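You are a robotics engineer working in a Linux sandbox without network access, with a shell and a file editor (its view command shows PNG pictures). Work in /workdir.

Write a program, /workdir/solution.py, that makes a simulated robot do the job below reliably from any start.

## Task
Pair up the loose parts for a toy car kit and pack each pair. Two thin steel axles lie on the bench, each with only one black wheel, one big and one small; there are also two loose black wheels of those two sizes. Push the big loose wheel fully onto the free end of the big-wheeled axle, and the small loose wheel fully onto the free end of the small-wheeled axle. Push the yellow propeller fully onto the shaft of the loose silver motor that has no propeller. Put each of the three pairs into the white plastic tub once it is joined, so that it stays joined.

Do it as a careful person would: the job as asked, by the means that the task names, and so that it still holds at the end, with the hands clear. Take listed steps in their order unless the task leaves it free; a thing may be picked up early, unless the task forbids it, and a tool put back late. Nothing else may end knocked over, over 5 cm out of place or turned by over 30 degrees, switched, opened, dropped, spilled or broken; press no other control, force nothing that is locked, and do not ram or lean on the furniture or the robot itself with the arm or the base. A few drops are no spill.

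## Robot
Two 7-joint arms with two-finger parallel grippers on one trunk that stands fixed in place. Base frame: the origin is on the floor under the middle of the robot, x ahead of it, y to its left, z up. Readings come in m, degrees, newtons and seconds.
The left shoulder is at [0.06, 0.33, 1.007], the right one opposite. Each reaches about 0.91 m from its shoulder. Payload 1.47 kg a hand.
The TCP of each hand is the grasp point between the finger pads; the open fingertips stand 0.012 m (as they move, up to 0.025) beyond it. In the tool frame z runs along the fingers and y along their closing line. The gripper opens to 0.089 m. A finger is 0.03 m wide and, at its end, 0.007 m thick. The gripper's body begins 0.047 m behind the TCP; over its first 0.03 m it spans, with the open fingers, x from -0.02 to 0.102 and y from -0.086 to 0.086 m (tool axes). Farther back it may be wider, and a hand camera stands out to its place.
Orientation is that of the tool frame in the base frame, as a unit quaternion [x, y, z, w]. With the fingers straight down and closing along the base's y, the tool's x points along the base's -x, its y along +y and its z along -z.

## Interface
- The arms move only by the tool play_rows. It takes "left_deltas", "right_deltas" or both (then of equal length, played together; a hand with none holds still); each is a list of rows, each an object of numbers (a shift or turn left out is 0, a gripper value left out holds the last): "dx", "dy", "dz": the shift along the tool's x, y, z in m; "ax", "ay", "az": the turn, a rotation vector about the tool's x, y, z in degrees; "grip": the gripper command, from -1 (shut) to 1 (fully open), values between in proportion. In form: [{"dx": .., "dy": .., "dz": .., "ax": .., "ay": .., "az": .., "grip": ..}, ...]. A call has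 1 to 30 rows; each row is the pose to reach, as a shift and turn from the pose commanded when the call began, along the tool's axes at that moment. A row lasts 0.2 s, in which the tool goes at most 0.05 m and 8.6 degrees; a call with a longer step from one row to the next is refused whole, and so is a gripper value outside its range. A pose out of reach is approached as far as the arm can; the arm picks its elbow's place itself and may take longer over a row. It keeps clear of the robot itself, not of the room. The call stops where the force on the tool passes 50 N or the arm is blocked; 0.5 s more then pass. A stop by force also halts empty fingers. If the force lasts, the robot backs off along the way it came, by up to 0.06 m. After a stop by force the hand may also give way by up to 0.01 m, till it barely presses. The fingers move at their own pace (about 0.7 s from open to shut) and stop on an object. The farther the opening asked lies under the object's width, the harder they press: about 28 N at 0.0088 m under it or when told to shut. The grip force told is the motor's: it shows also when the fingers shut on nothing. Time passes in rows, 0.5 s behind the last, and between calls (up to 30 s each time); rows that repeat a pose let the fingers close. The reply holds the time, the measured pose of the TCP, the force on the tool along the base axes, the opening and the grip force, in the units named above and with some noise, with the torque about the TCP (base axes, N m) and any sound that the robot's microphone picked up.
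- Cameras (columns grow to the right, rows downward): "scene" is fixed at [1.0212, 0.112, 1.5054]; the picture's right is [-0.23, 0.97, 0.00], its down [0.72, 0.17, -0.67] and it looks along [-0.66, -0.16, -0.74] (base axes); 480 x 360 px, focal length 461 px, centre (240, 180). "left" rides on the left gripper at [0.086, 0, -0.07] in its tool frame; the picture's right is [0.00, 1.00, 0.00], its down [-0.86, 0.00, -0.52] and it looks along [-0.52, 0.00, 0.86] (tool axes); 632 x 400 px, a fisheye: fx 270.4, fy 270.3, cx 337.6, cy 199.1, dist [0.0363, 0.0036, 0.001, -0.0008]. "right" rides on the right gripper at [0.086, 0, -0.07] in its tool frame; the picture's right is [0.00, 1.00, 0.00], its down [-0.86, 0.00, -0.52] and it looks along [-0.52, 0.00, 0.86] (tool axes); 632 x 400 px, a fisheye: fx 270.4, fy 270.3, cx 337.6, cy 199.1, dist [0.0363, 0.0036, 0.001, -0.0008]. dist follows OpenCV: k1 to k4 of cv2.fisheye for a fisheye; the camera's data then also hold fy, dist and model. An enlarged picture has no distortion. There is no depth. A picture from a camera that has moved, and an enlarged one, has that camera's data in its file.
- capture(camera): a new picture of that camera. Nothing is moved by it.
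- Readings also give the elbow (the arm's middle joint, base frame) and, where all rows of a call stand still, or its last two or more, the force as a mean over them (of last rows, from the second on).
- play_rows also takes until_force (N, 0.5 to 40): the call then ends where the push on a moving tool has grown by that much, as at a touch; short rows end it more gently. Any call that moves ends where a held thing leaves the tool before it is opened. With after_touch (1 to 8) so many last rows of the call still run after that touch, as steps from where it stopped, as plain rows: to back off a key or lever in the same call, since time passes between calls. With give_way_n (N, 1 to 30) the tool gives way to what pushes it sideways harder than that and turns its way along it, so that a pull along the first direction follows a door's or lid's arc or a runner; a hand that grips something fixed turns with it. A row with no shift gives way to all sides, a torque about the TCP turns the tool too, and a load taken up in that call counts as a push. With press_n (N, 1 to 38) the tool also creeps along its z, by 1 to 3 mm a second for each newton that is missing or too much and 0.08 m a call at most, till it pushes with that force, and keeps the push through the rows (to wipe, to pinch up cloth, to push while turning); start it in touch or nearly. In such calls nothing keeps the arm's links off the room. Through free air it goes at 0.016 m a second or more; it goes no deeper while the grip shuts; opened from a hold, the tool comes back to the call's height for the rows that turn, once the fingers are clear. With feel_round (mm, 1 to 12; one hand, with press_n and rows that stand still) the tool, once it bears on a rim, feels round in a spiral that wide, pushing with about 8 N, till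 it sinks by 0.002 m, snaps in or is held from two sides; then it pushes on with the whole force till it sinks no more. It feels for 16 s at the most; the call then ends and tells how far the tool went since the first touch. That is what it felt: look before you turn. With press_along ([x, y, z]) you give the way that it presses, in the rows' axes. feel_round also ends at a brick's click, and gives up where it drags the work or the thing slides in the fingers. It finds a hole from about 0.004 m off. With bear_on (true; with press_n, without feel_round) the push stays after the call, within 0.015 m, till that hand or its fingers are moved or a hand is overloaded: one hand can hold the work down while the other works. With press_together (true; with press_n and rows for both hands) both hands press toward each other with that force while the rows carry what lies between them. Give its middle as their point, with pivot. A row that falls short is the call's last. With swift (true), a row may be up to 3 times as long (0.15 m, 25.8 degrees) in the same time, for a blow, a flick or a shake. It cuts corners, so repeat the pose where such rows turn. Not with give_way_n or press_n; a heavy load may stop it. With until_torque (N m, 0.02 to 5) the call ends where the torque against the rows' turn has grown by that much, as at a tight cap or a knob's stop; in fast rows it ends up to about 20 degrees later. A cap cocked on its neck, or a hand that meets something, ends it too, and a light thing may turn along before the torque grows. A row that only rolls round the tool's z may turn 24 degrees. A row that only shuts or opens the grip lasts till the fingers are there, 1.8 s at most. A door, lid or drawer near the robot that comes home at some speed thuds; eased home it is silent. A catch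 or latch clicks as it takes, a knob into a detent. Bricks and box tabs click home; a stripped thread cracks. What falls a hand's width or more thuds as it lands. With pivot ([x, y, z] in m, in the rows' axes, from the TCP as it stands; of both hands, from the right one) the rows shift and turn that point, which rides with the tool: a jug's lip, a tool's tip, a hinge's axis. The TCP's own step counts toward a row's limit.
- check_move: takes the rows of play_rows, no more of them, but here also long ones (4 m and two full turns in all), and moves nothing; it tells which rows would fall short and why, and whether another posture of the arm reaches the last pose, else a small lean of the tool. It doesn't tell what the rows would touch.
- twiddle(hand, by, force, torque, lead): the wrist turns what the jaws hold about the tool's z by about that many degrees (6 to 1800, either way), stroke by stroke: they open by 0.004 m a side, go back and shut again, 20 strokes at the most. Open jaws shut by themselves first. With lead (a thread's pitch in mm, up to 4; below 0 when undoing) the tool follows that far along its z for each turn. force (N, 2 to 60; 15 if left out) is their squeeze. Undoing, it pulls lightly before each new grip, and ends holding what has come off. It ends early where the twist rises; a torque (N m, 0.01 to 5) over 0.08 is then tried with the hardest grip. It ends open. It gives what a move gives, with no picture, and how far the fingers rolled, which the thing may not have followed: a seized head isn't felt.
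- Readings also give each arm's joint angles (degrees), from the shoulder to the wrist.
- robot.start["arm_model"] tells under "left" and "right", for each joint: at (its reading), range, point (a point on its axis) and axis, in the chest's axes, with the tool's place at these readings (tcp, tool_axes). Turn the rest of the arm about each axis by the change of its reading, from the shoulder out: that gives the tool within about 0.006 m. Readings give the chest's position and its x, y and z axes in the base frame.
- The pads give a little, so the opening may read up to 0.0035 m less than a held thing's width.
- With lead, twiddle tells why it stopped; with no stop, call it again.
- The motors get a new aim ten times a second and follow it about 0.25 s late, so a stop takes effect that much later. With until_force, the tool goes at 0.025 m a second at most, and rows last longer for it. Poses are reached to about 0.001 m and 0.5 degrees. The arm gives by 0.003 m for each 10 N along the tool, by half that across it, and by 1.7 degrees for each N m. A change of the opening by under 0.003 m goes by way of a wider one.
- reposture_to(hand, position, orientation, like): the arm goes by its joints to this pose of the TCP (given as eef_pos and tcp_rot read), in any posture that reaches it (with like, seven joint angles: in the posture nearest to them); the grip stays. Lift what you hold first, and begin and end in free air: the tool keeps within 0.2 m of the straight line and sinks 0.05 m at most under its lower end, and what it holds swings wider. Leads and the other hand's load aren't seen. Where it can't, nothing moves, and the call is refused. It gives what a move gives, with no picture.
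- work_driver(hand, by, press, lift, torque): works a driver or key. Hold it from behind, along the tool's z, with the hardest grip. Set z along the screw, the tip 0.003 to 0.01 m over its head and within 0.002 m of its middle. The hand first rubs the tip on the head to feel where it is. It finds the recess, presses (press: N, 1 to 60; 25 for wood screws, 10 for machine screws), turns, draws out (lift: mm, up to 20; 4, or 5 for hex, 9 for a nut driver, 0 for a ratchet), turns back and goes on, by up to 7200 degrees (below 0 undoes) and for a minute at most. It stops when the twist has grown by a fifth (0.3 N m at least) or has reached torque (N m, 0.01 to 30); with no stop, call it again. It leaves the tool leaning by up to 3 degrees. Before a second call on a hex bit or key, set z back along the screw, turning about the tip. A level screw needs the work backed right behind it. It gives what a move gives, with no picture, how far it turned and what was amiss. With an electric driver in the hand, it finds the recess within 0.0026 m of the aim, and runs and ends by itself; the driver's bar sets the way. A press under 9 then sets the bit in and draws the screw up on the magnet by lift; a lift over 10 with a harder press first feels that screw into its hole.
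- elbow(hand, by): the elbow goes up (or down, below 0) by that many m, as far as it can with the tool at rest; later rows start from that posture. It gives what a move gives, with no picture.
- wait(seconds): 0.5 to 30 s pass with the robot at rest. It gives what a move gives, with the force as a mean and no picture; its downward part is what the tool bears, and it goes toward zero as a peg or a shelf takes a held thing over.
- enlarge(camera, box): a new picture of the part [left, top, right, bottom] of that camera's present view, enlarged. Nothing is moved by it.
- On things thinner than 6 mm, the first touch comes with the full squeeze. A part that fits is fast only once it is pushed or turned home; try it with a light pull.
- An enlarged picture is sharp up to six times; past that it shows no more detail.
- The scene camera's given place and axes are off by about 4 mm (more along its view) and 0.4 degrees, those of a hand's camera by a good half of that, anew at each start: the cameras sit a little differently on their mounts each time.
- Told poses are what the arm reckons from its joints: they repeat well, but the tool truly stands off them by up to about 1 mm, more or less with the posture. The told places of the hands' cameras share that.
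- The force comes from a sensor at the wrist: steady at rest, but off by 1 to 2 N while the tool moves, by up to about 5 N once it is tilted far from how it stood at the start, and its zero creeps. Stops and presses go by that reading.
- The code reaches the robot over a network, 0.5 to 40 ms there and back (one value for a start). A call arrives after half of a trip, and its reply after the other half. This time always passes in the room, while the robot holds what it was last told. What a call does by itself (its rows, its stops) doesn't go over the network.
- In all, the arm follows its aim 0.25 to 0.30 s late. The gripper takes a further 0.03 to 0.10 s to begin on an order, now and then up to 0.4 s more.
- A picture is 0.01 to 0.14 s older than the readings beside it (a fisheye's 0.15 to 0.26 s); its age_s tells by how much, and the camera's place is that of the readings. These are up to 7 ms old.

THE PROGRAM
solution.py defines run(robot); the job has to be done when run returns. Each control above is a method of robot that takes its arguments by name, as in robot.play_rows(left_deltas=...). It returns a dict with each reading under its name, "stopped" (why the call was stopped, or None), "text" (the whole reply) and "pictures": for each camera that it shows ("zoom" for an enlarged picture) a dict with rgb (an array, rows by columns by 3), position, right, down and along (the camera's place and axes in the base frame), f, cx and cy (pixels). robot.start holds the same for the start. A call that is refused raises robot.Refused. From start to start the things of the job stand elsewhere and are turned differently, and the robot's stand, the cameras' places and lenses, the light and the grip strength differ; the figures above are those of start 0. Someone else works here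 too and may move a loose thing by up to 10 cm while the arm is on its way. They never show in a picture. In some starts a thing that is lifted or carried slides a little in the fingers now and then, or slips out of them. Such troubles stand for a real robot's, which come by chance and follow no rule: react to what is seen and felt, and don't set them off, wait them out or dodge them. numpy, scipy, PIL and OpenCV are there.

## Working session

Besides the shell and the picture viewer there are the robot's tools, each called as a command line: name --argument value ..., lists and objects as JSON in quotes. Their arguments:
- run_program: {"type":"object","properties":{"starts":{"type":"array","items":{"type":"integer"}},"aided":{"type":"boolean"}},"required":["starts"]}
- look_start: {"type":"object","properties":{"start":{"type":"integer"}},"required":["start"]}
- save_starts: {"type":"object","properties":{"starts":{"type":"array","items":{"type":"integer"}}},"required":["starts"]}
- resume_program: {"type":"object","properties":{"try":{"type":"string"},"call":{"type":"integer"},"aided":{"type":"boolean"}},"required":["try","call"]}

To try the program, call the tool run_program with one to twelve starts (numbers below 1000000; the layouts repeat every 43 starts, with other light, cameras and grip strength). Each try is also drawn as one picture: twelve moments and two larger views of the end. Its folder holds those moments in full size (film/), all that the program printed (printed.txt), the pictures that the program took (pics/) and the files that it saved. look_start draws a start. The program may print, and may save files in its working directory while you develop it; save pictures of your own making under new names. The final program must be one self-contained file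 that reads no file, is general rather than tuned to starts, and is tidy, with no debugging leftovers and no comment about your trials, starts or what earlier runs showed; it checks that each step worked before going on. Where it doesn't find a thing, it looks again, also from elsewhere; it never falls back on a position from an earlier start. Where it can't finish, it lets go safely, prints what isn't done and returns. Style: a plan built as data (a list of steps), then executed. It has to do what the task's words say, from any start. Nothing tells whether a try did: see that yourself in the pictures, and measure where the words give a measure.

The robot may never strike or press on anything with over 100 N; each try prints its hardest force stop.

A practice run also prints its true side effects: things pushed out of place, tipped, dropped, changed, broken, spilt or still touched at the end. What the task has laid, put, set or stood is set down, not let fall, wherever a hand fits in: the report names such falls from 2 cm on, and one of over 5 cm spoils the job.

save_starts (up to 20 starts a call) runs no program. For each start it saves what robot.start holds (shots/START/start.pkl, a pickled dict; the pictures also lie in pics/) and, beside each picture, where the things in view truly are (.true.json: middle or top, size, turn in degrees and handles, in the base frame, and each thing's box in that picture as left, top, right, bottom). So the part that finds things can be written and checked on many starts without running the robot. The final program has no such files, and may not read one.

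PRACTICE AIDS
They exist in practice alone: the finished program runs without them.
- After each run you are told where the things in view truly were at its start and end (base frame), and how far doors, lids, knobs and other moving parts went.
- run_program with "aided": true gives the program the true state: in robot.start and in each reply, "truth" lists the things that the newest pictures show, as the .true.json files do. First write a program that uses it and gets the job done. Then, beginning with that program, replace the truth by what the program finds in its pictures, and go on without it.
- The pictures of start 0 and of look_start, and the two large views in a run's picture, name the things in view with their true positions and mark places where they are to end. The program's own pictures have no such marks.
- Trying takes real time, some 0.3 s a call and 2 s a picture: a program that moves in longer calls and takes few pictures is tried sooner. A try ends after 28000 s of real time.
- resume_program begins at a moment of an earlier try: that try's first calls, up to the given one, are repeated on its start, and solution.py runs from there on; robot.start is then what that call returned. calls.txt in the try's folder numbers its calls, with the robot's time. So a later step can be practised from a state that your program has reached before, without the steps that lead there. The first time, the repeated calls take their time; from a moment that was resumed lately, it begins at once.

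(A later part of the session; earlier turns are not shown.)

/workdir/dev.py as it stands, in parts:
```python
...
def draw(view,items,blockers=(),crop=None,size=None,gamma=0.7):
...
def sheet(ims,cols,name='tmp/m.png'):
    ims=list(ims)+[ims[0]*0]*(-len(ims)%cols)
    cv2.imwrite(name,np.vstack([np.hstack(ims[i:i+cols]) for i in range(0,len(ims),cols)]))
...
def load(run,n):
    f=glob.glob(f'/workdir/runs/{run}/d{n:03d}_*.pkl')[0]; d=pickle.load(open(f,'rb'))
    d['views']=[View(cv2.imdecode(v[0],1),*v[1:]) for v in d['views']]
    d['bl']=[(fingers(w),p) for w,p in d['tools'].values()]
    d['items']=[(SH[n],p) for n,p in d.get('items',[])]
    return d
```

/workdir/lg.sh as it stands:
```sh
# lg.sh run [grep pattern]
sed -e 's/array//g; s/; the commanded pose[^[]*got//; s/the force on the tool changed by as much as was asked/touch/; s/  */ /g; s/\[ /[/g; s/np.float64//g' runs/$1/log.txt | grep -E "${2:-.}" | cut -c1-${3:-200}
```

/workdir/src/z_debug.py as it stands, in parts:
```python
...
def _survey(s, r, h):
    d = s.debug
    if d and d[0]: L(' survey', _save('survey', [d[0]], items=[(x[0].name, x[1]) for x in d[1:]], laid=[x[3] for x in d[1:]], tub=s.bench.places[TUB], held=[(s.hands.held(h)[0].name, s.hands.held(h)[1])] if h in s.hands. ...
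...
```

run_program --starts '[3,5,7,11,12,13,14,15]' --aided true

```text
start 3: the program ran to its end; ended at 346 s after 229 calls; force stops 0; side effects: wheel set on the floor; picture: runs/019_start3/film.png
truly, at the start (base frame, m): big wheel set middle [0.648, 0.15, 0.798], turned -90.0 degrees; tub for flat batteries middle [0.723, -0.225, 0.815], turned 76.0 degrees; small wheel set middle [0.697, -0.05, 0.794], turned -90.0 degrees; can motor middle [0.687, 0.27, 0.794], turned -90.0 degrees; big pull-off wheel middle [0.59, 0.03, 0.785], turned -90.0 degrees
truly, at the end (base frame, m): big wheel set middle [-1.109, -0.393, 0.018], turned 12.0 degrees; tub for flat batteries middle [0.723, -0.226, 0.815], turned 76.0 degrees; small wheel set middle [0.744, -0.229, 0.797], turned 174.0 degrees; can motor middle [0.726, -0.216, 0.8], turned 72.0 degrees; big pull-off wheel middle [0.712, -0.246, 0.787], turned -149.0 degrees; yellow propeller middle [0.751, -0.219, 0.81], turned -64.0 degrees; small pull-off wheel middle [0.746, -0.194, 0.797], turned -4.0 degrees
truly, parts that move: red switch rocker turns from -12 (shut) to 12 (open) degrees: -12 at the start, -12 to -12 on the way, -12 at the end; battery test key slides from 0 (shut) to 3 (open) mm: -0 at the start, -0 to -0 on the way, -0 at the end; kitchen scale tare button slides from 0 (shut) to 2 (open) mm: -0 at the start, -0 to -0 on the way, -0 at the end; front car wheels turns from 0 (shut) to 360 (open) degrees: -0.1 at the start, -0.1 to -0.1 on the way, -0.1 at the end; rear car wheels turns from 0 (shut) to 360 (open) degrees: -0.1 at the start, -0.1 to -0.1 on the way, -0.1 at the end; wired switch rocker turns from -12 (shut) to 12 (open) degrees: -12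 at the start, -12 to -12 on the way, -12 at the end; pink car propeller turns from 0 (shut) to 360 (open) degrees: -0 at the start, -0 to -0 on the way, -0 at the end; vice screw bar turns from 0 (shut) to 200 (open) degrees: 0 at the start, 0 to 0 on the way, 0 at the end
packed the big wheel pair
packed the small wheel pair
packed the motor with propeller

start 5: the program ran to its end; ended at 598 s after 402 calls; force stops 0; side effects: none; picture: runs/019_start5/film.png
truly, at the start (base frame, m): big wheel set middle [0.648, 0.1, 0.798], turned -90.0 degrees; tub for flat batteries middle [0.719, -0.22, 0.815], turned 80.0 degrees; small wheel set middle [0.697, -0.1, 0.794], turned -90.0 degrees; can motor middle [0.687, 0.22, 0.794], turned -90.0 degrees; small pull-off wheel middle [0.59, 0.2, 0.785], turned -90.0 degrees; big pull-off wheel middle [0.59, -0.02, 0.785], turned -90.0 degrees
truly, at the end (base frame, m): big wheel set middle [0.697, -0.21, 0.8], turned -8.0 degrees; tub for flat batteries middle [0.719, -0.22, 0.815], turned 80.0 degrees; small wheel set middle [0.745, -0.215, 0.796], turned -4.0 degrees; can motor middle [0.727, -0.21, 0.804], turned 79.0 degrees; big pull-off wheel middle [0.702, -0.176, 0.8], turned 172.0 degrees; yellow propeller middle [0.748, -0.216, 0.819], turned 25.0 degrees; small pull-off wheel middle [0.747, -0.181, 0.796], turned -4.0 degrees
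truly, parts that move: red switch rocker turns from -12 (shut) to 12 (open) degrees: -12 at the start, -12 to -12 on the way, -12 at the end; kitchen scale tare button slides from 0 (shut) to 2 (open) mm: -0 at the start, -0 to -0 on the way, -0 at the end; battery test key slides from 0 (shut) to 3 (open) mm: -0 at the start, -0 to -0 on the way, -0 at the end; front car wheels turns from 0 (shut) to 360 (open) degrees: -0.1 at the start, -0.1 to -0.1 on the way, -0.1 at the end; pink car propeller turns from 0 (shut) to 360 (open) degrees: -0 at the start, -0 to -0 on the way, -0 at the end; rear car wheels turns from 0 (shut) to 360 (open) degrees: -0.1 at the start, -0.1 to -0.1 on the way, -0.1 at the end; tester needle turns from 0 (shut) to 80 (open) degrees: 0 at the start, 0 to 0 on the way, 0 at the end; wired switch rocker turns from -12 (shut) to 12 (open) degrees: -12 at the start, -12 to -12 on the way, -12 at the end
big wheel pair: the fingertips did not meet the bench
big wheel pair: the fingertips did not meet the bench
big wheel pair: the fingertips did not meet the bench
big wheel pair: the fingertips did not meet the bench
packed the big wheel pair
packed the small wheel pair
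packed the motor with propeller

start 7: the program ran to its end; ended at 433 s after 281 calls; force stops 0; side effects: none; picture: runs/019_start7/film.png
truly, at the start (base frame, m): big wheel set middle [0.598, 0.05, 0.798], turned -90.0 degrees; tub for flat batteries middle [0.563, -0.247, 0.815], turned -173.0 degrees; small wheel set middle [0.647, -0.15, 0.794], turned -90.0 degrees; can motor middle [0.637, 0.17, 0.794], turned -90.0 degrees; small pull-off wheel middle [0.54, 0.15, 0.785], turned -90.0 degrees; big pull-off wheel middle [0.54, -0.07, 0.785], turned -90.0 degrees
truly, at the end (base frame, m): big wheel set middle [0.555, -0.227, 0.8], turned 98.0 degrees; tub for flat batteries middle [0.563, -0.247, 0.815], turned -173.0 degrees; small wheel set middle [0.56, -0.264, 0.796], turned 99.0 degrees; can motor middle [0.558, -0.253, 0.81], turned 7.0 degrees; small pull-off wheel middle [0.526, -0.269, 0.796], turned 99.0 degrees; yellow propeller middle [0.562, -0.277, 0.818], turned -49.0 degrees; big pull-off wheel middle [0.521, -0.232, 0.8], turned 98.0 degrees; kitchen scale tare button middle [0.779, -0.34, 0.799], slid to -0.0 (shut 0.0, open 0.002); battery clip middle [0.803, 0.349, 0.806], turned -139.0 degrees
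truly, parts that move: red switch rocker turns from -12 (shut) to 12 (open) degrees: -12 at the start, -12 to -12 on the way, -12 at the end; front car wheels turns from 0 (shut) to 360 (open) degrees: -0.1 at the start, -0.1 to -0.1 on the way, -0.1 at the end; pink car propeller turns from 0 (shut) to 360 (open) degrees: -0 at the start, -0 to -0 on the way, -0 at the end; rear car wheels turns from 0 (shut) to 360 (open) degrees: -0.1 at the start, -0.1 to -0.1 on the way, -0.1 at the end; battery test key slides from 0 (shut) to 3 (open) mm: -0 at the start, -0 to -0 on the way, -0 at the end; kitchen scale tare button slides from 0 (shut) to 2 (open) mm: -0 at the start, -0 to -0 on the way, -0 at the end; tester needle turns from 0 (shut) to 80 (open) degrees: 0 at the start, 0 to 0 on the way, 0 at the end; wired switch rocker turns from -12 (shut) to 12 (open) degrees: -12 at the start, -12 to -12 on the way, -12 at the end
packed the big wheel pair
packed the small wheel pair
packed the motor with propeller

start 11: the program ran to its end; ended at 508 s after 352 calls; force stops 1, the hardest at 50 N; side effects: none; picture: runs/019_start11/film.png
truly, at the start (base frame, m): big wheel set middle [0.648, 0.1, 0.798], turned -90.0 degrees; tub for flat batteries middle [0.671, -0.27, 0.815], turned 44.0 degrees; small wheel set middle [0.697, -0.1, 0.794], turned -90.0 degrees; can motor middle [0.687, 0.22, 0.794], turned -90.0 degrees; small pull-off wheel middle [0.59, 0.2, 0.785], turned -90.0 degrees; big pull-off wheel middle [0.59, -0.02, 0.785], turned -90.0 degrees
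truly, at the end (base frame, m): big wheel set middle [0.68, -0.272, 0.8], turned -57.0 degrees; tub for flat batteries middle [0.67, -0.27, 0.815], turned 44.0 degrees; small wheel set middle [0.688, -0.293, 0.796], turned 134.0 degrees; can motor middle [0.677, -0.258, 0.811], turned -113.0 degrees; small pull-off wheel middle [0.663, -0.316, 0.796], turned -46.0 degrees; yellow propeller middle [0.661, -0.241, 0.799], turned 54.0 degrees; big pull-off wheel middle [0.709, -0.253, 0.8], turned -57.0 degrees
truly, parts that move: red switch rocker turns from -12 (shut) to 12 (open) degrees: -12 at the start, -12 to -12 on the way, -12 at the end; kitchen scale tare button slides from 0 (shut) to 2 (open) mm: -0 at the start, -0 to -0 on the way, -0 at the end; battery test key slides from 0 (shut) to 3 (open) mm: -0 at the start, -0 to -0 on the way, -0 at the end; front car wheels turns from 0 (shut) to 360 (open) degrees: -0.1 at the start, -0.1 to -0.1 on the way, -0.1 at the end; rear car wheels turns from 0 (shut) to 360 (open) degrees: -0.1 at the start, -0.1 to -0.1 on the way, -0.1 at the end; wired switch rocker turns from -12 (shut) to 12 (open) degrees: -12 at the start, -12 to -12 on the way, -12 at the end; pink car propeller turns from 0 (shut) to 360 (open) degrees: -0 at the start, -0 to -0 on the way, -0 at the end; tester needle turns from 0 (shut) to 80 (open) degrees: 0 at the start, 0 to 0 on the way, 0 at the end
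packed the big wheel pair
packed the small wheel pair
motor with propeller: stopped in row 8 (left hand): the held thing left the tool; the commanded pose is now the measured one
motor with propeller: stopped in row 7 (left hand): the force on the tool passed its limit at 50 N (the readings are from after the stop); the commanded pose is now the measured one
motor with propeller: stopped in row 11 (left hand): the held thing left the tool; the commanded pose is now the measured one
packed the motor with propeller

start 12: the program ran to its end; ended at 383 s after 259 calls; force stops 0; side effects: none; picture: runs/019_start12/film.png
truly, at the start (base frame, m): big wheel set middle [0.598, 0.1, 0.798], turned -90.0 degrees; tub for flat batteries middle [0.666, -0.261, 0.815], turned 154.0 degrees; small wheel set middle [0.647, -0.1, 0.794], turned -90.0 degrees; can motor middle [0.637, 0.22, 0.794], turned -90.0 degrees; small pull-off wheel middle [0.54, 0.2, 0.785], turned -90.0 degrees; big pull-off wheel middle [0.54, -0.02, 0.785], turned -90.0 degrees
truly, at the end (base frame, m): big wheel set middle [0.668, -0.236, 0.8], turned 64.0 degrees; tub for flat batteries middle [0.666, -0.262, 0.815], turned 155.0 degrees; small wheel set middle [0.646, -0.279, 0.796], turned 70.0 degrees; can motor middle [0.653, -0.263, 0.804], turned -29.0 degrees; small pull-off wheel middle [0.613, -0.267, 0.796], turned -110.0 degrees; yellow propeller middle [0.637, -0.282, 0.814], turned -12.0 degrees; big pull-off wheel middle [0.637, -0.221, 0.8], turned 64.0 degrees; kitchen scale tare button middle [0.779, -0.29, 0.799], slid to -0.0 (shut 0.0, open 0.002)
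truly, parts that move: red switch rocker turns from -12 (shut) to 12 (open) degrees: -12 at the start, -12 to -12 on the way, -12 at the end; battery test key slides from 0 (shut) to 3 (open) mm: -0 at the start, -0 to -0 on the way, -0 at the end; pink car propeller turns from 0 (shut) to 360 (open) degrees: -0 at the start, -0 to -0 on the way, -0 at the end; front car wheels turns from 0 (shut) to 360 (open) degrees: -0.1 at the start, -0.1 to -0.1 on the way, -0.1 at the end; rear car wheels turns from 0 (shut) to 360 (open) degrees: -0.1 at the start, -0.1 to -0.1 on the way, -0.1 at the end; tester needle turns from 0 (shut) to 80 (open) degrees: 0 at the start, 0 to 0 on the way, 0 at the end; kitchen scale tare button slides from 0 (shut) to 2 (open) mm: -0 at the start, -0 to -0 on the way, -0 at the end; wired switch rocker turns from -12 (shut) to 12 (open) degrees: -12 at the start, -12 to -12 on the way, -12 at the end
packed the big wheel pair
packed the small wheel pair
packed the motor with propeller

start 13: the program ran to its end; ended at 355 s after 235 calls; force stops 0; side effects: none; picture: runs/019_start13/film.png
truly, at the start (base frame, m): big wheel set middle [0.548, 0.1, 0.798], turned -90.0 degrees; tub for flat batteries middle [0.471, -0.186, 0.815], turned 6.0 degrees; small wheel set middle [0.598, -0.1, 0.794], turned -90.0 degrees; can motor middle [0.587, 0.22, 0.794], turned -90.0 degrees; big pull-off wheel middle [0.49, -0.02, 0.785], turned -90.0 degrees; small pull-off wheel middle [0.49, 0.2, 0.785], turned -90.0 degrees; yellow propeller middle [0.632, 0.005, 0.785], turned -90.0 degrees; kitchen scale tare button middle [0.729, -0.29, 0.799], slid to -0.0 (shut 0.0, open 0.002)
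truly, at the end (base frame, m): big wheel set middle [0.473, -0.164, 0.8], turned -87.0 degrees; tub for flat batteries middle [0.471, -0.183, 0.815], turned 5.0 degrees; small wheel set middle [0.476, -0.2, 0.796], turned -82.0 degrees; can motor middle [0.477, -0.187, 0.809], turned 6.0 degrees; yellow propeller middle [0.475, -0.213, 0.812], turned 12.0 degrees; small pull-off wheel middle [0.51, -0.196, 0.796], turned -82.0 degrees; big pull-off wheel middle [0.507, -0.162, 0.8], turned -87.0 degrees; kitchen scale tare button middle [0.729, -0.29, 0.799], slid to -0.0 (shut 0.0, open 0.002); battery clip middle [0.753, 0.399, 0.806], turned -139.0 degrees; front car wheels middle [0.754, 0.387, 0.794], turned to -0.1 degrees (shut 0.0, open 360.0); fan car middle [0.774, 0.367, 0.82], turned -139.0 degrees; rear car wheels middle [0.784, 0.361, 0.798], turned to -0.1 degrees (shut 0.0, open 360.0); pink car propeller middle [0.81, 0.341, 0.831], turned to -0.0 degrees (shut 0.0, open 360.0)
truly, parts that move: kitchen scale tare button slides from 0 (shut) to 2 (open) mm: -0 at the start, -0 to -0 on the way, -0 at the end; pink car propeller turns from 0 (shut) to 360 (open) degrees: -0 at the start, -0 to -0 on the way, -0 at the end; front car wheels turns from 0 (shut) to 360 (open) degrees: -0.1 at the start, -0.1 to -0.1 on the way, -0.1 at the end; rear car wheels turns from 0 (shut) to 360 (open) degrees: -0.1 at the start, -0.1 to -0.1 on the way, -0.1 at the end; red switch rocker turns from -12 (shut) to 12 (open) degrees: -12 at the start, -12 to -12 on the way, -12 at the end; battery test key slides from 0 (shut) to 3 (open) mm: -0 at the start, -0 to -0 on the way, -0 at the end; tester needle turns from 0 (shut) to 80 (open) degrees: 0 at the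 start, 0 to 0 on the way, 0 at the end; wired switch rocker turns from -12 (shut) to 12 (open) degrees: -12 at the start, -12 to -12 on the way, -12 at the end
packed the big wheel pair
packed the small wheel pair
packed the motor with propeller

start 14: the program ran to its end; ended at 617 s after 416 calls; force stops 0; side effects: none; picture: runs/019_start14/film.png
truly, at the start (base frame, m): big wheel set middle [0.648, 0.15, 0.798], turned -90.0 degrees; tub for flat batteries middle [0.608, -0.182, 0.815], turned 144.0 degrees; small wheel set middle [0.697, -0.05, 0.794], turned -90.0 degrees; can motor middle [0.687, 0.27, 0.794], turned -90.0 degrees; small pull-off wheel middle [0.59, 0.25, 0.785], turned -90.0 degrees; big pull-off wheel middle [0.59, 0.03, 0.785], turned -90.0 degrees
truly, at the end (base frame, m): big wheel set middle [0.612, -0.168, 0.8], turned 55.0 degrees; tub for flat batteries middle [0.605, -0.19, 0.815], turned 145.0 degrees; small wheel set middle [0.59, -0.2, 0.796], turned 56.0 degrees; can motor middle [0.596, -0.189, 0.809], turned -35.0 degrees; yellow propeller middle [0.584, -0.21, 0.819], turned -112.0 degrees; small pull-off wheel middle [0.562, -0.18, 0.796], turned 56.0 degrees; big pull-off wheel middle [0.584, -0.149, 0.8], turned 55.0 degrees
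truly, parts that move: battery test key slides from 0 (shut) to 3 (open) mm: -0 at the start, -0 to -0 on the way, -0 at the end; kitchen scale tare button slides from 0 (shut) to 2 (open) mm: -0 at the start, -0 to -0 on the way, -0 at the end; red switch rocker turns from -12 (shut) to 12 (open) degrees: -12 at the start, -12 to -12 on the way, -12 at the end; front car wheels turns from 0 (shut) to 360 (open) degrees: -0.1 at the start, -0.1 to -0.1 on the way, -0.1 at the end; rear car wheels turns from 0 (shut) to 360 (open) degrees: -0.1 at the start, -0.1 to -0.1 on the way, -0.1 at the end; wired switch rocker turns from -12 (shut) to 12 (open) degrees: -12 at the start, -12 to -12 on the way, -12 at the end; pink car propeller turns from 0 (shut) to 360 (open) degrees: -0 at the start, -0 to -0 on the way, -0 at the end
packed the big wheel pair
small wheel pair: the small loose wheel cannot be made out in the fingers
packed the small wheel pair
packed the motor with propeller

start 15: the program ran to its end; ended at 772 s after 527 calls; force stops 0; side effects: none; picture: runs/019_start15/film.png
truly, at the start (base frame, m): big wheel set middle [0.548, 0.15, 0.798], turned -90.0 degrees; tub for flat batteries middle [0.569, -0.236, 0.815], turned -147.0 degrees; small wheel set middle [0.598, -0.05, 0.794], turned -90.0 degrees; can motor middle [0.587, 0.27, 0.794], turned -90.0 degrees; small pull-off wheel middle [0.49, 0.25, 0.785], turned -90.0 degrees; big pull-off wheel middle [0.49, 0.03, 0.785], turned -90.0 degrees; yellow propeller middle [0.632, 0.055, 0.785], turned -90.0 degrees
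truly, at the end (base frame, m): big wheel set middle [0.568, -0.243, 0.8], turned -65.0 degrees; tub for flat batteries middle [0.569, -0.26, 0.815], turned -155.0 degrees; small wheel set middle [0.586, -0.273, 0.796], turned -65.0 degrees; can motor middle [0.56, -0.014, 0.797], turned 8.0 degrees; yellow propeller middle [0.563, 0.012, 0.802], turned -172.0 degrees; small pull-off wheel middle [0.617, -0.258, 0.796], turned -65.0 degrees; red switch rocker middle [0.74, 0.135, 0.793], turned to -12.0 degrees (shut -12.0, open 12.0); red rocker switch middle [0.741, 0.135, 0.787], turned -75.0 degrees; kitchen scale tare button middle [0.729, -0.24, 0.799], slid to -0.0 (shut 0.0, open 0.002); battery test key middle [0.81, 0.11, 0.811], slid to -0.0 (shut 0.0, open 0.003); battery tester middle [0.83, 0.07, 0.795], turned -90.0 degrees; kitchen scale middle [0.815, -0.185, 0.789], turned -90.0 degrees; old block battery middle [0.929, 0.013, 0.788], turned -59.0 degrees; front car wheels middle [0.754, 0.437, 0.794], turned to -0.1 degrees (shut 0.0, open 360.0); fan car middle [0.774, 0.417, 0.82], turned -139.0 degrees; block battery middle [0.938, 0.088, 0.788], turned -98.0 degrees
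truly, parts that move: battery test key slides from 0 (shut) to 3 (open) mm: -0 at the start, -0 to -0 on the way, -0 at the end; pink car propeller turns from 0 (shut) to 360 (open) degrees: -0 at the start, -0 to -0 on the way, -0 at the end; rear car wheels turns from 0 (shut) to 360 (open) degrees: -0.1 at the start, -0.1 to -0.1 on the way, -0.1 at the end; front car wheels turns from 0 (shut) to 360 (open) degrees: -0.1 at the start, -0.1 to -0.1 on the way, -0.1 at the end; red switch rocker turns from -12 (shut) to 12 (open) degrees: -12 at the start, -12 to -12 on the way, -12 at the end; tester needle turns from 0 (shut) to 80 (open) degrees: 0 at the start, 0 to 0 on the way, 0 at the end; kitchen scale tare button slides from 0 (shut) to 2 (open) mm: -0 at the start, -0 to -0 on the way, -0 at the end; vice screw bar turns from 0 (shut) to 200 (open) degrees: 0 at the start, 0 to 0 on the way, 0 at the end
packed the big wheel pair
small wheel pair: the small loose wheel does not go on
packed the small wheel pair
motor with propeller: the motor is not held properly
motor with propeller: stopped in row 3 (right hand): the held thing left the tool; the commanded pose is now the measured one
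motor with propeller: stopped in row 2 (left hand): the held thing left the tool; the commanded pose is now the measured one
motor with propeller: the motor is not held properly
motor with propeller: stopped in row 3 (right hand): the held thing left the tool; the commanded pose is now the measured one
motor with propeller: stopped in row 1 (right hand): the held thing left the tool; the commanded pose is now the measured one
NOT DONE: the motor with propeller (stopped in row 1 (right hand): the held thing left the tool; the commanded pose is now the measured one)
```

```bash
cd /workdir; sh lg.sh 019_start3 'take|meas|probe|press|pack|surv|TROU|call.*(pop|thud)' 175 | head -12; echo; sh lg.sh 019_start5 'cal |take|TROU' 150 | head -8; echo; sh lg.sh 019_start11 'take .* (mot|prop)|TROU|set down' 230 | sed 's/; the commanded pose is now the measured one//'; for s in 3 5 7 11 12 13 14 15; do echo -n "$s: "; grep -E ' probe|meet' runs/019_start$s/log.txt | awk '/meet/{printf " |";next}{printf (/snap/?"S":".")}'; echo; done
```

```text
[38] take left big loose wheel ('d009', ([590.57, 30.26, 785.61]), ([0.89])) w 36.0 bench 780.2 (0, ([1., 0.]), ([-0.2 , 0. , 17.58]))
[60] take right big-wheeled axle ('d011', ([618.34, 150.19, 797.98]), ([0.98])) w 9.9 bench 780.2 (12, ([0. , -0.98]), ([0.39, 0. , 28.08]))
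[72] measure d012 hole [-0.1 1.66 24.48] | [0.7 0.87] n1 [-1.69 -0. 19.52] [-0. 0. 1.] | [0.91 0.88] n1 [-0.01 0.31 25.66] [-0. -1. -0.]
[78] probe True [0.11 -0.08 -4.79] ['snap']
[83] press True [(-1.0, -4.8), (3.0, -4.9)] ['snap']
[112] pack ('plan z', (826.4), 'stop z', (826.5), 'spare', 5.7, 'lean', 0, 'in tub', ([8.28, 18.53, 20.6 ]))
[114] survey d015 | [0.85] [8.55 17.93 20.51]
[133] take left small loose wheel ('d017', ([592.86, 250.73, 787.75]), ([0.9])) w 28.8 bench 780.2 (0, ([1., 0.]), ([-0.03, 0. , 18.85]))
[152] take right small-wheeled axle ('d019', ([668.24, -50.09, 794.81]), ([0.96])) w 9.9 bench 780.2 (0, ([0.01, -1. ]), ([0.03, -0. , 29.13]))
[163] measure d020 hole [-1.76 -0.8 24.44] | [0.76 0.87] n1 [-3.47 0.04 20.05] [0.02 0.02 1. ] | [0.99 0.88] n1 [-0.53 -0.16 28.01] [0. -1. 0.]
[165] measure d021 hole [-0.82 0.14 25.71] | [0.72 0.85] n1 [-3.47 0.01 19.97] [0.02 0.02 1. ] | [0.94 0.88] n1 [-0.72 -0.23 27.94] [0. -1. 0.01]
[171] probe True [0.06 -0.82 -5.47] ['snap']

[5] cal left [-1.21 -1. 1.77] [0.72]
[16] cal right [-2.05 -0.96 3.46] [0.76]
[36] TROUBLE the fingertips did not meet the bench ['run', 'carry_out', 'pick_up', 'take', 'descend']
[36] take left big loose wheel RAISED ('d009', ([589.04, -20.06, 787.28]), ([0.81])) w 52.0 bench 789.0 None
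[79] TROUBLE the fingertips did not meet the bench ['run', 'carry_out', 'pick_up', 'take', 'descend']
[79] take left big loose wheel RAISED ('d018', ([589.04, -20.07, 786.88]), ([0.82])) w 52.0 bench 789.0 None
[120] TROUBLE the fingertips did not meet the bench ['run', 'carry_out', 'pick_up', 'take', 'descend']
[120] take left big loose wheel RAISED ('d027', ([589.12, -20.21, 787.48]), ([0.81])) w 52.0 bench 789.0 None

[292] take left motor ('d031', ([689.99, 218.82, 794.68]), ([0.85])) w 27.3 bench 780.6 (0, ([1. , 0.02]), ([-0.54, -0. , 13.49]))
[295] TROUBLE stopped in row 8 (left hand): the held thing left the tool ['carry_out', 'bring_near', 'set_down', 'carry', 'follow']
[295] set down left RAISED [632.6 72.9 831.3]
[330] take left motor ('d036', ([628.43, 216.22, 794.37]), ([0.82])) w 27.3 bench 780.6 (0, ([1. , 0.03]), ([-0.4 , -0. , 13.64]))
[332] TROUBLE stopped in row 7 (left hand): the force on the tool passed its limit at 50 N (the readings are from after the stop) ['carry_out', 'bring_near', 'set_down', 'carry', 'follow
[332] set down left RAISED [605.2 93. 832.9]
[370] take left propeller ('d041', ([728.99, -0.57, 787.44]), ([0.79])) w 61.2 bench 781.9 (12, ([-0.95, 0.23]), ([-2. , -1.26, 16.53]))
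[374] TROUBLE stopped in row 11 (left hand): the held thing left the tool ['run', 'carry_out', 'pick_up', 'carry', 'follow']
[426] take left propeller ('d046', ([664.48, 67.37, 787.06]), ([0.8])) w 61.2 bench 780.7 (0, ([0.83, -0.55]), ([-10.38, -1.26, 13.96]))
[446] take right motor ('d048', ([613.21, 97.3 , 793.15]), ([0.71])) w 27.3 bench 780.7 (0, ([1. , 0.05]), ([-0. , 0. , 13.12]))
3:  |S |S |S
5:  | | | | |S |.......S |..S
7:  |.........S |.......S |S....S
11:  |S |..............S |S
12:  |. |.. |S
13:  |S |S |....S
14:  |S |.............. |S |..........S
15:  |.S |................................... |S | | | | |S
```

```bash
cd /workdir && sh lg.sh 019_start14 'take|meas|probe|press|TROU' 165 | awk -F'[][]' '$2>150 && $2<330' | head -30; echo;  sh lg.sh 019_start15 'take|meas|press|TROU|pack' 165 | awk -F'[][]' '$2>150' | sed 's/; the commanded pose is now the measured one//; s/(.d0[0-9]*., (//' | head -44
```

```text
[154] take right small-wheeled axle ('d021', ([668.15, -49.5 , 795.1 ]), ([0.98])) w 9.9 bench 779.4 (0, ([-0., -1.]), ([0.48, 0. , 29.1 ]))
[166] measure d022 hole [3.2 2.89 26.35] | [0.43 0.72] n5 [2.74 1.35 19.34] [-0.03 0.06 1. ] | [0.98 0.84] n1 [0.41 1.54 25.53] [0. -1. -0.]
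[168] measure d023 hole [1.11 0.09 24.98] | [0.44 0.68] n5 [2.25 1.63 20.59] [0.13 0.02 0.99] | [0.98 0.84] n1 [0.25 1.55 25.53] [0. -1. -0.]
[170] measure d024 hole [1.67 1.26 27.19] | [0.44 0.66] n5 [4.62 1.36 18.62] [0.13 0.05 0.99] | [0.98 0.87] n1 [0.18 0.9 25.6 ] [0. -1. -0.]
[177] probe True [0.2 0.41 -3.84] []
[181] press False [(-1.4, -4.1), (0.0, 1.0)] []
[185] probe True [-0.48 0. -4.2 ] []
[190] press False [(-1.1, -4.0), (-0.0, 0.4)] []
[193] probe True [-0.71 -0.2 -3.93] []
[198] press False [(-1.3, -3.7), (0.0, 0.8)] []
[202] probe True [-1.32 0.04 -3.8 ] []
[206] press False [(-1.3, -4.0), (-0.1, 0.6)] []
[210] probe True [-2.05 -0.27 -3.94] []
[215] press False [(-2.0, -4.0), (-0.1, 1.2)] []
[218] probe True [-2.34 -0.95 -3.76] []
[225] press False [(-0.8, -4.4), (-0.0, -0.4), (0.0, 3.5)] []
[229] probe True [-3.24 -1.23 -4.12] []
[233] press False [(-1.5, -4.1), (0.0, 0.2)] []
[235] measure d025 hole [0.51 -1.31 26.11] | [0.46 0.61] n5 [4.4 1.99 19.08] [0.24 0.05 0.97] | [0.95 0.85] n1 [0.19 0.78 25.7 ] [0. -1. 0.]
[237] measure d026 hole [1.76 1.41 27.75] | [0.38 0.64] n5 [5.56 1.85 16.74] [0.23 0.05 0.97] | [0.96 0.88] n1 [0.31 0.92 25.65] [0. -1. 0.]
[239] measure d027 hole [-1.89 -1. 25.33] | [0.41 0.57] n5 [3.9 1.64 17.98] [0.27 0.06 0.96] | [0.97 0.88] n1 [0.38 0.93 25.62] [0. -1. -0.]
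[242] measure d028 hole [0.2 1.13 26.26] | [0.38 0.69] n5 [4.67 1.34 17.71] [0.15 0.01 0.99] | [0.96 0.88] n1 [0.21 0.93 25.69] [0. -1. -0.]
[244] measure d029 hole [-0.26 0.03 24.51] | [0.43 0.62] n5 [3.84 0.86 19.15] [0.23 0.03 0.97] | [0.96 0.86] n1 [0.15 0.84 25.76] [0. -1. -0.]
[250] probe True [1.62 -0.31 -5.14] []
[254] press False [(-1.5, -5.1), (0.1, -0.6)] []
[258] probe True [1.02 1. -5.13] []
[262] press False [(-1.6, -5.3), (0.0, -0.3)] []
[265] probe True [1.21 1.77 -5.01] []
[269] press False [(-1.3, -5.4), (0.0, -0.9)] []
[273] probe True [1.01 2.09 -4.87] []

[154] take right small-wheeled axle [568.14, -47.99, 793.48]), ([0.91])) w 9.9 bench 779.1 (0, ([0., -1.]), ([-0.71, 0. , 28.52]))
[166] measure d021 hole [-1.51 1.75 26.01] | [0.85 0.83] n1 [-0.79 -0.4 17.82] [0.01 0.01 1. ] | [0.95 0.87] n1 [-0.89 -1.08 26.66] [0.01 -1. 0.01]
[193] measure d022 hole [-0.74 -0.55 26.54] | [0.75 0.83] n1 [-1.2 -0.51 17.1 ] [0.01 0.03 1. ] | [0.93 0.88] n1 [-0.41 -1.37 26.71] [0.01 -1. 0. ]
[220] measure d023 hole [0.77 1.01 24.77] | [0.82 0.83] n1 [-1.01 -0.68 17.73] [0.01 0.01 1. ] | [0.89 0.87] n1 [-1.08 -1.45 26.65] [0.01 -1. 0. ]
[248] measure d024 hole [-0.37 -0.67 25.76] | [0.78 0.83] n1 [-0.97 -0.68 17.65] [0. 0.01 1. ] | [0.89 0.89] n1 [-1.03 -1.44 26.87] [0.01 -1. 0. ]
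[276] measure d025 hole [-0.44 0.39 25.45] | [0.79 0.83] n1 [-0.92 -0.73 17.82] [0.01 0.01 1. ] | [0.88 0.86] n1 [-0.78 -1.57 26.82] [0.01 -1. 0. ]
[301] TROUBLE the small loose wheel does not go on ['<module>', 'run', 'carry_out', 'join', 'join']
[368] take left small loose wheel [574.7 , 358.59, 785.66]), ([0.83])) w 28.7 bench 779.4 (0, ([1., 0.]), ([0.08, 0. , 18.79]))
[386] take right small-wheeled axle [525.02, -19.43, 794.13]), ([0.92])) w 9.9 bench 779.4 (0, ([0.01, -1. ]), ([-0.29, -0. , 29.14]))
[397] measure d036 hole [-1.04 3.77 26.28] | [0.83 0.84] n1 [-0.32 -0.59 17.48] [0. 0. 1.] | [0.95 0.89] n1 [-0.57 -1.2 26.52] [0.01 -1. 0.01]
[399] measure d037 hole [-0.12 -0.33 25.72] | [0.8 0.83] n1 [-0.28 -0.33 17.6 ] [0.01 0.01 1. ] | [0.94 0.88] n1 [-0.25 -1.29 26.33] [0.01 -1. 0.01]
[411] press True [(-1.1, -6.2), (2.9, -6.6), (4.1, -6.3)] ['snap']
[446] pack ('plan z', (823.0), 'stop z', (823.2), 'spare', 3.2, 'lean', 0, 'in tub', ([14.43, -17.54, 16.36]))
[467] take left motor [588.98, 271.18, 793.41]), ([0.86])) w 27.3 bench 779.4 (0, ([1., -0.]), ([0.31, 0. , 13.45]))
[498] take left propeller [627.39, 50.57, 785.45]), ([0.81])) w 61.5 bench 779.1 (0, ([0.69, 0.72]), ([-10.54, -1.26, 13.94]))
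[515] take right motor [562.99, -20.64, 793.22]), ([0.79])) w 27.3 bench 779.1 (0, ([1. , 0.01]), ([-0.41, 0. , 14.09]))
[520] TROUBLE the motor is not held properly ['carry_out', 'join', 'meet', 'carry', 'check_hold']
[535] call play_rows stopped in row 3 (right hand): the held thing left the tool None
[535] TROUBLE stopped in row 3 (right hand): the held thing left the tool ['park', 'go_empty', 'rise', 'glide', 'follow']
[573] take left propeller [571.74, 323.49, 785.52]), ([0.82])) w 61.5 bench 779.3 (0, ([0.67, 0.74]), ([-10.28, -1.26, 13.94]))
[591] take right motor [555.23, -34.05, 793.66]), ([0.8])) w 27.3 bench 779.3 (0, ([0.22, -0.97]), ([0.57, 0. , 13.68]))
[599] call play_rows stopped in row 2 (left hand): the held thing left the tool None
[599] TROUBLE stopped in row 2 (left hand): the held thing left the tool ['join', 'meet', 'carry', 'glide', 'follow']
[651] TROUBLE the motor is not held properly ['run', 'carry_out', 'bring_near', 'take', 'check_hold']
[651] take right motor RAISED [714.88, 11.97, 793.6 ]), ([0.78])) w 0.0 bench 779.3 (30, ([-0.15, 0.85]), ([-1.68, 0. , 17.7 ]))
[653] call play_rows stopped in row 3 (right hand): the held thing left the tool None
[653] TROUBLE stopped in row 3 (right hand): the held thing left the tool ['park', 'go_empty', 'rise', 'glide', 'follow']
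[690] take right motor [716.92, 8.04, 794.15]), ([0.77])) w 27.3 bench 779.3 (30, ([-0.14, 0.86]), ([-2.18, -0. , 17.67]))
[717] take left propeller [551.04, -8.76, 784.92]), ([0.82])) w 60.9 bench 779.4 (0, ([0.94, -0.34]), ([-10.6 , -1.26, 13.96]))
[737] take right motor [647.43, 11.04, 792.9 ]), ([0.81])) w 27.3 bench 779.4 (0, ([0.2 , -0.98]), ([-0.01, 0. , 13.6 ]))
[746] measure d072 hole [6.45 2.01 27.3 ] | [0.6 0.8] n5 [-5.75 -3.49 10.93] [0. -0.06 1. ] | [0.9 0.86] n1 [-1.5 -0.92 13.44] [-1. 0.01 0.01]
[749] measure d073 hole [0.75 -0.9 27.59] | [0.7 0.79] n1 [-5.67 -2.98 10.5 ] [0. -0.06 1. ] | [0.94 0.85] n1 [-0.83 -0.72 12.4 ] [-1. 0. 0.04]
[760] press True [(-0.4, -6.2), (3.7, -6.4)] ['snap']
[772] call play_rows stopped in row 1 (right hand): the held thing left the tool None
[772] TROUBLE stopped in row 1 (right hand): the held thing left the tool ['carry_out', 'pack', 'pack', 'carry', 'follow'
[772] pack RAISED False
```

```bash
cd /workdir && sh lg.sh 019_start3 'pack|surv|call' 190 | tail -7; awk '$2>335' runs/019_start3/calls.txt | tr '\n' ';'; ls runs/019_start11/film; awk '$2>328 && $2<336' runs/019_start11/calls.txt | tr '\n' ';'; sh lg.sh 019_start15 'probe' | awk -F'[][]' '$2>150 && $2<420 {printf "%s;", $4}' ; echo; sh lg.sh 019_start7 'press|probe' | tail -8; python - <<'E'
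from dev import *
ims=[]
fs=sorted(glob.glob('runs/019_start3/d*_survey.pkl'))
for f in fs[-2:]:
    d=load('019_start3',int(f.split('/')[2][1:4])); ims.append(draw(d['views'][0],[],size=400,gamma=.7))
for run,n in (('019_start14',22),('019_start15',24)):
    d=load(run,n)
    for v in d['views']: ims.append(draw(v,d['items'],d['bl'],size=400,gamma=.6))
d=load('019_start11',36); ims.append(draw(d['views'][0],d['items'],d['bl'],size=400,gamma=.6)); print(d['tools'])
sheet(ims,4)
E
```

```text
[206] pack ('plan z', (825.1), 'stop z', (822.8), 'spare', 4.4, 'lean', 0, 'in tub', ([7.72, -18.29, 14.19]))
[209] survey d025 | [0.85] [8.79 17.84 20.95] | [0.78] [11.23 -17.07 18.36]
[297] call play_rows stopped in row 15 (left hand): touch snap
[322] survey d034 | [0.67] [8.66 18.17 20.51] | [0.66] [11.11 -15.66 17.83]
[337] pack ('plan z', (829.6), 'stop z', (828.7), 'spare', 8.4, 'lean', 5, 'in tub', ([9.78, -6.62, 34.17]))
[342] call play_rows None pop
[342] survey d036 | [0.17] [25.86 21.63 17.54] | [0.45] [3.98 -19.26 19.02] | [0.39] [9.6 -9.84 30.59]
223 337.1 s play_rows;224 340.9 s reposture_to;225 342.1 s play_rows;226 342.1 s enlarge;227 342.2 s enlarge;228 345.2 s reposture_to;229 346.0 s play_rows;00_0s.png
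01_24s.png
02_53s.png
03_79s.png
04_101s.png
05_132s.png
06_165s.png
07_207s.png
08_263s.png
09_327s.png
10_411s.png
11_508s.png
224 328.4 s play_rows;225 329.3 s play_rows;226 330.5 s play_rows;227 332.4 s play_rows;228 334.1 s play_rows;229 334.8 s play_rows;0.89 -0.09 -1.43;-0.04 0.42 -1.26;-0.43 0.16 -1.06;-1.27 0.05 -1.25;-1.54 0.06 -1.36;-1.15 -0.13 -1.33;-0.45 0.18 -1.4 ;-0.34 -0.21 -1.12;-0.02 -0.28 -1.19;0.68 1.44 -1.13;0.05 -0.62 -0.87;0.56 0.6 -1.26;-0.59 0.91 -0.74;0.17 -1.13 -0.94;1.15 -0.55 -1.61;-1.39 -1.39 -1.82;-1.22 -1.14 -1.81;0.93 0.42 -1.51;-0.7 1.26 -1.76;-0.99 -1.14 -2.07;-0.03 -1.06 -1.73;2.21 -2.25 -1.65;1.27 -1.72 -1.6 ;2.16 -0.06 -1.91;-0.28 1.48 -1.88;-2.09 0.77 -1.71;0.28 1.18 -1.76;-0.03 1.04 -1.35;1.91 1.04 -2. ;-0.66 -1.79 -2.05;-2.52 -0.08 -1.96;-0.22 -0.95 -2.04;-2.4 2.52 -1.76;-0.5 -0.51 -1.77;-0.3 0.01 -1.92;-0.1 -0.14 -6.55;
[365] probe True [0.15 -0.35 -6.62] ['snap']
[369] press False [(-0.7, -6.9), (-0.1, -2.1)] ['snap', 'pop']
[372] probe True [-0.55 0.6 1.18] []
[375] probe True [-0.14 0.31 1.39] []
[378] probe True [0.45 0.25 0.6 ] []
[381] probe True [-0.56 -0.09 0.71] []
[386] probe True [-0.07 -0.41 -7.38] ['snap']
[392] press True [(-0.6, -7.2), (2.6, -7.2), (4.0, -7.2)] ['snap']
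{'left': (27.3, array([[  1.  ,   0.03,   0.  , 627.9 ],
       [  0.03,  -1.  ,   0.  , 216.6 ],
       [  0.  ,  -0.  ,  -1.  , 827.5 ],
       [  0.  ,   0.  ,   0.  ,   1.  ]])), 'right': (88.6, array([[   0. ,    1. ,    0. ,  399.9],
       [   1. ,    0. ,   -0. , -380.2],
       [  -0. ,    0. ,   -1. , 1000.5],
       [   0. ,    0. ,    0. ,    1. ]]))}
```

View /workdir/tmp/m.png

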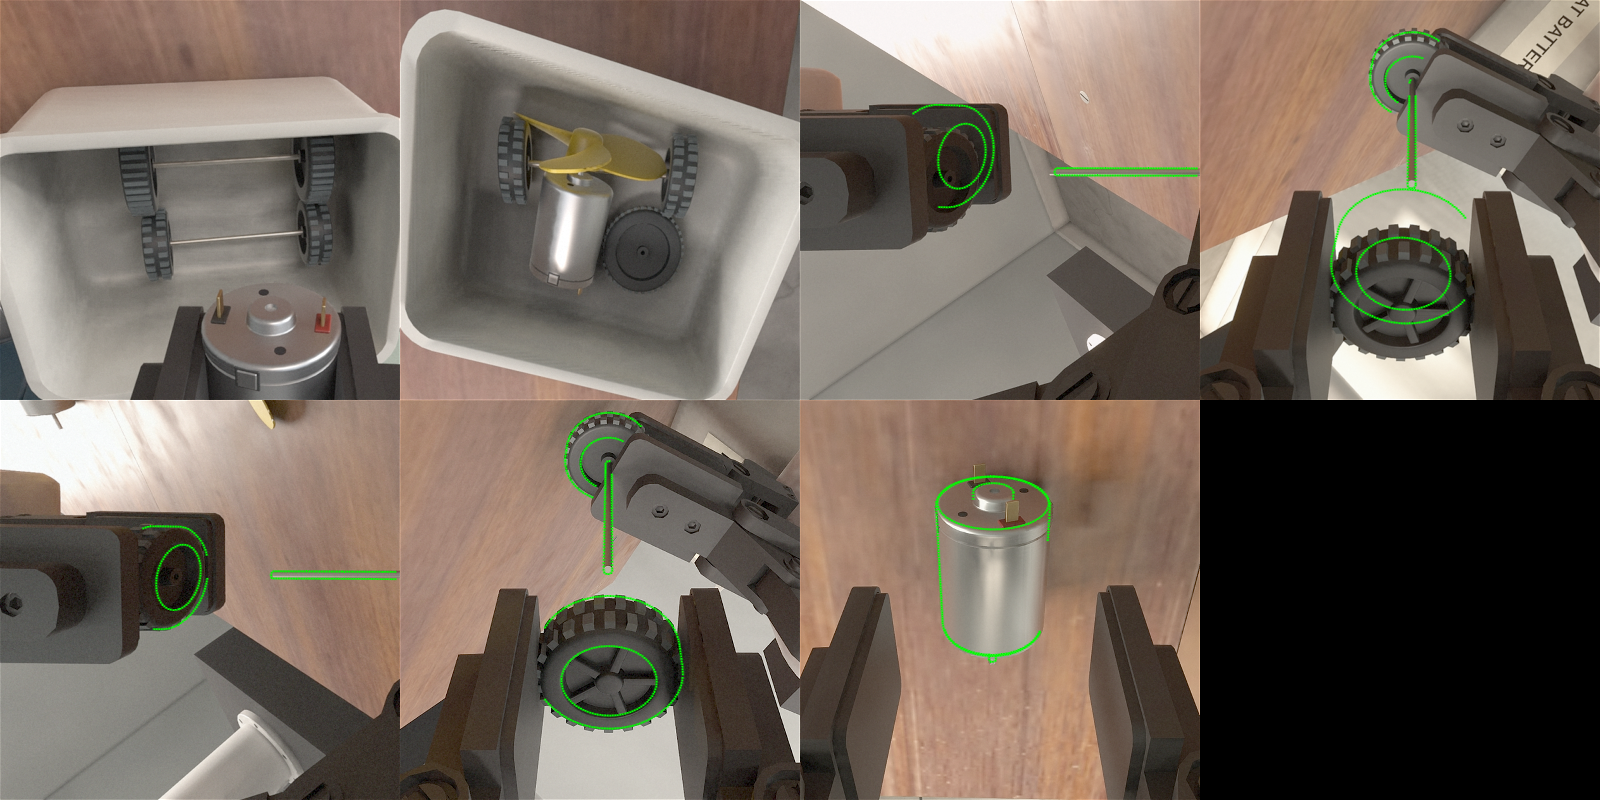

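```bash
cd /workdir && cat > solution.py <<'E'
import cv2, numpy as np
def run(robot):
    f=open('log.txt','w'); ims=[]
    def look(tag,r):
        c=robot.enlarge(camera='right',box=[237,140,437,340]); ims.append(cv2.resize(c['pictures']['zoom']['rgb'][...,::-1],(330,330),interpolation=cv2.INTER_AREA))
        print(tag,r['time'],r.get('heard'),[(t['name'][:9],[round(1000*x,1) for x in t.get('middle',[])]) for t in c.get('truth',[]) if any(k in t['name'] for k in ('wheel set','pull-off','can motor','yellow prop'))],file=f)
    look('start',robot.start)
    for i in range(11): look('w',robot.wait(seconds=0.5))
    cv2.imwrite('seq.png',np.vstack([np.hstack(ims[i:i+4]) for i in (0,4,8)]))
E
```

```text
(no output)
```

resume_program --try "019_start3" --call 223 --aided true

```text
start 3: the program ran to its end; ended at 348 s after 23 calls; force stops 0; side effects: wheel set/wheel is still touched; wheel set is still touched; picture: runs/020_start3/film.png
truly, at the start (base frame, m): big wheel set middle [0.648, 0.15, 0.798], turned -90.0 degrees; tub for flat batteries middle [0.723, -0.225, 0.815], turned 76.0 degrees; small wheel set middle [0.697, -0.05, 0.794], turned -90.0 degrees; can motor middle [0.687, 0.27, 0.794], turned -90.0 degrees; big pull-off wheel middle [0.59, 0.03, 0.785], turned -90.0 degrees
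truly, at the end (base frame, m): big wheel set middle [0.705, -0.216, 0.89], turned -13.0 degrees; tub for flat batteries middle [0.723, -0.226, 0.815], turned 76.0 degrees; small wheel set middle [0.744, -0.229, 0.797], turned 174.0 degrees; can motor middle [0.726, -0.215, 0.8], turned 71.0 degrees; big pull-off wheel middle [0.713, -0.183, 0.89], turned -13.0 degrees; yellow propeller middle [0.75, -0.219, 0.81], turned -64.0 degrees; small pull-off wheel middle [0.746, -0.194, 0.797], turned -4.0 degrees; kitchen scale tare button middle [0.829, -0.24, 0.799], slid to -0.0 (shut 0.0, open 0.002); kitchen scale middle [0.915, -0.185, 0.789], turned -90.0 degrees; battery tester middle [0.93, 0.07, 0.795], turned -90.0 degrees; battery test key middle [0.91, 0.11, 0.811], slid to -0.0 (shut 0.0, open 0.003); red switch rocker middle [0.84, 0.135, 0.793], turned to -12.0 degrees (shut -12.0, open 12.0); red rocker switch middle [0.842, 0.135, 0.787], turned -75.0 degrees; old block battery middle [1.029, 0.012, 0.788], turned -59.0 degrees; vice screw bar middle [0.865, -0.6, 1.006], turned to 0.0 degrees (shut 0.0, open 200.0)
truly, parts that move: red switch rocker turns from -12 (shut) to 12 (open) degrees: -12 at the start, -12 to -12 on the way, -12 at the end; battery test key slides from 0 (shut) to 3 (open) mm: -0 at the start, -0 to -0 on the way, -0 at the end; kitchen scale tare button slides from 0 (shut) to 2 (open) mm: -0 at the start, -0 to -0 on the way, -0 at the end; front car wheels turns from 0 (shut) to 360 (open) degrees: -0.1 at the start, -0.1 to -0.1 on the way, -0.1 at the end; rear car wheels turns from 0 (shut) to 360 (open) degrees: -0.1 at the start, -0.1 to -0.1 on the way, -0.1 at the end; pink car propeller turns from 0 (shut) to 360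 (open) degrees: -0 at the start, -0 to -0 on the way, -0 at the end; vice screw bar turns from 0 (shut) to 200 (open) degrees: 0 at the start, 0 to 0 on the way, 0 at the end; vice jaw slides from 0 (shut) to 80 (open) mm: 0 at the start, 0 to 0 on the way, 0 at the end
```

```bash
cd /workdir && sed "s/[][(),']//g" runs/020_start3/log.txt | cut -c1-220; sh lg.sh 019_start15 'set down|see.*motor' 110 | awk -F'[][]' '$2>460'
```

```text
start 337.1 None big wheel  small whe  can motor  big pull-  yellow pr  small pul 
w 338.1 None big wheel  small whe  can motor  big pull-  yellow pr  small pul 
w 339.1 None big wheel  small whe  can motor  big pull-  yellow pr  small pul 
w 340.1 None big wheel  small whe  can motor  big pull-  yellow pr  small pul 
w 341.2 None big wheel  small whe  can motor  big pull-  yellow pr  small pul 
w 342.2 None big wheel  small whe  can motor  big pull-  yellow pr  small pul 
w 343.2 None big wheel  small whe  can motor  big pull-  yellow pr  small pul 
w 344.2 None big wheel  small whe  can motor  big pull-  yellow pr  small pul 
w 345.3 None big wheel  small whe  can motor  big pull-  yellow pr  small pul 
w 346.3 None big wheel  small whe  can motor  big pull-  yellow pr  small pul 
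w 347.3 None big wheel  small whe  can motor  big pull-  yellow pr  small pul 
w 348.3 None big wheel  small whe  can motor  big pull-  yellow pr  small pul 
[475] set down left [561.8 -20.7 807. ]
[506] see d046 [562. -20.] [('motor', ([559.1, -20.4, 788.6]), ([-1. , -0.01, 0.07]))] [0.65] [('motor', 674, 
[526] set down left [581.6 329.3 800.5]
[548] see d048 [560. -45.] [('motor', ([555.1, -35.1, 794. ]), ([-0.22, 0.98, 0.04]))] [0.84] [('motor', 859, 
[582] see d054 [555. -35.] [('motor', ([554.4, -31.7, 790.7]), ([-0.22, 0.97, 0.05]))] [0.6] [('motor', 615, 0
[609] set down right [574.9 -7.2 816.4]
[622] see d057 [729. 3.] [('motor', ([715.2, 11.8, 793.6]), ([-0.15, 0.99, -0.01]))] [0.8] [('motor', 829, 0.9
[639] see d060 [715. 12.] [('motor', ([714.9, 11.5, 793.1]), ([-0.17, 0.99, 0. ]))] [0.65] [('motor', 613, 0.9
[662] see d063 [731. 0.] [('motor', ([717.4, 7.9, 793.2]), ([-0.15, 0.99, -0.02]))] [0.8] [('motor', 837, 0.91
[680] see d066 [717. 8.] [('motor', ([717.1, 7.8, 793.8]), ([-0.16, 0.99, -0.02]))] [0.66] [('motor', 623, 0.9
[697] set down right [648.9 3.4 809.9]
[728] see d070 [647. 10.] [('motor', ([648. , 14.7, 789.7]), ([-0.2 , 0.98, 0.05]))] [0.57] [('motor', 621, 0.
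```

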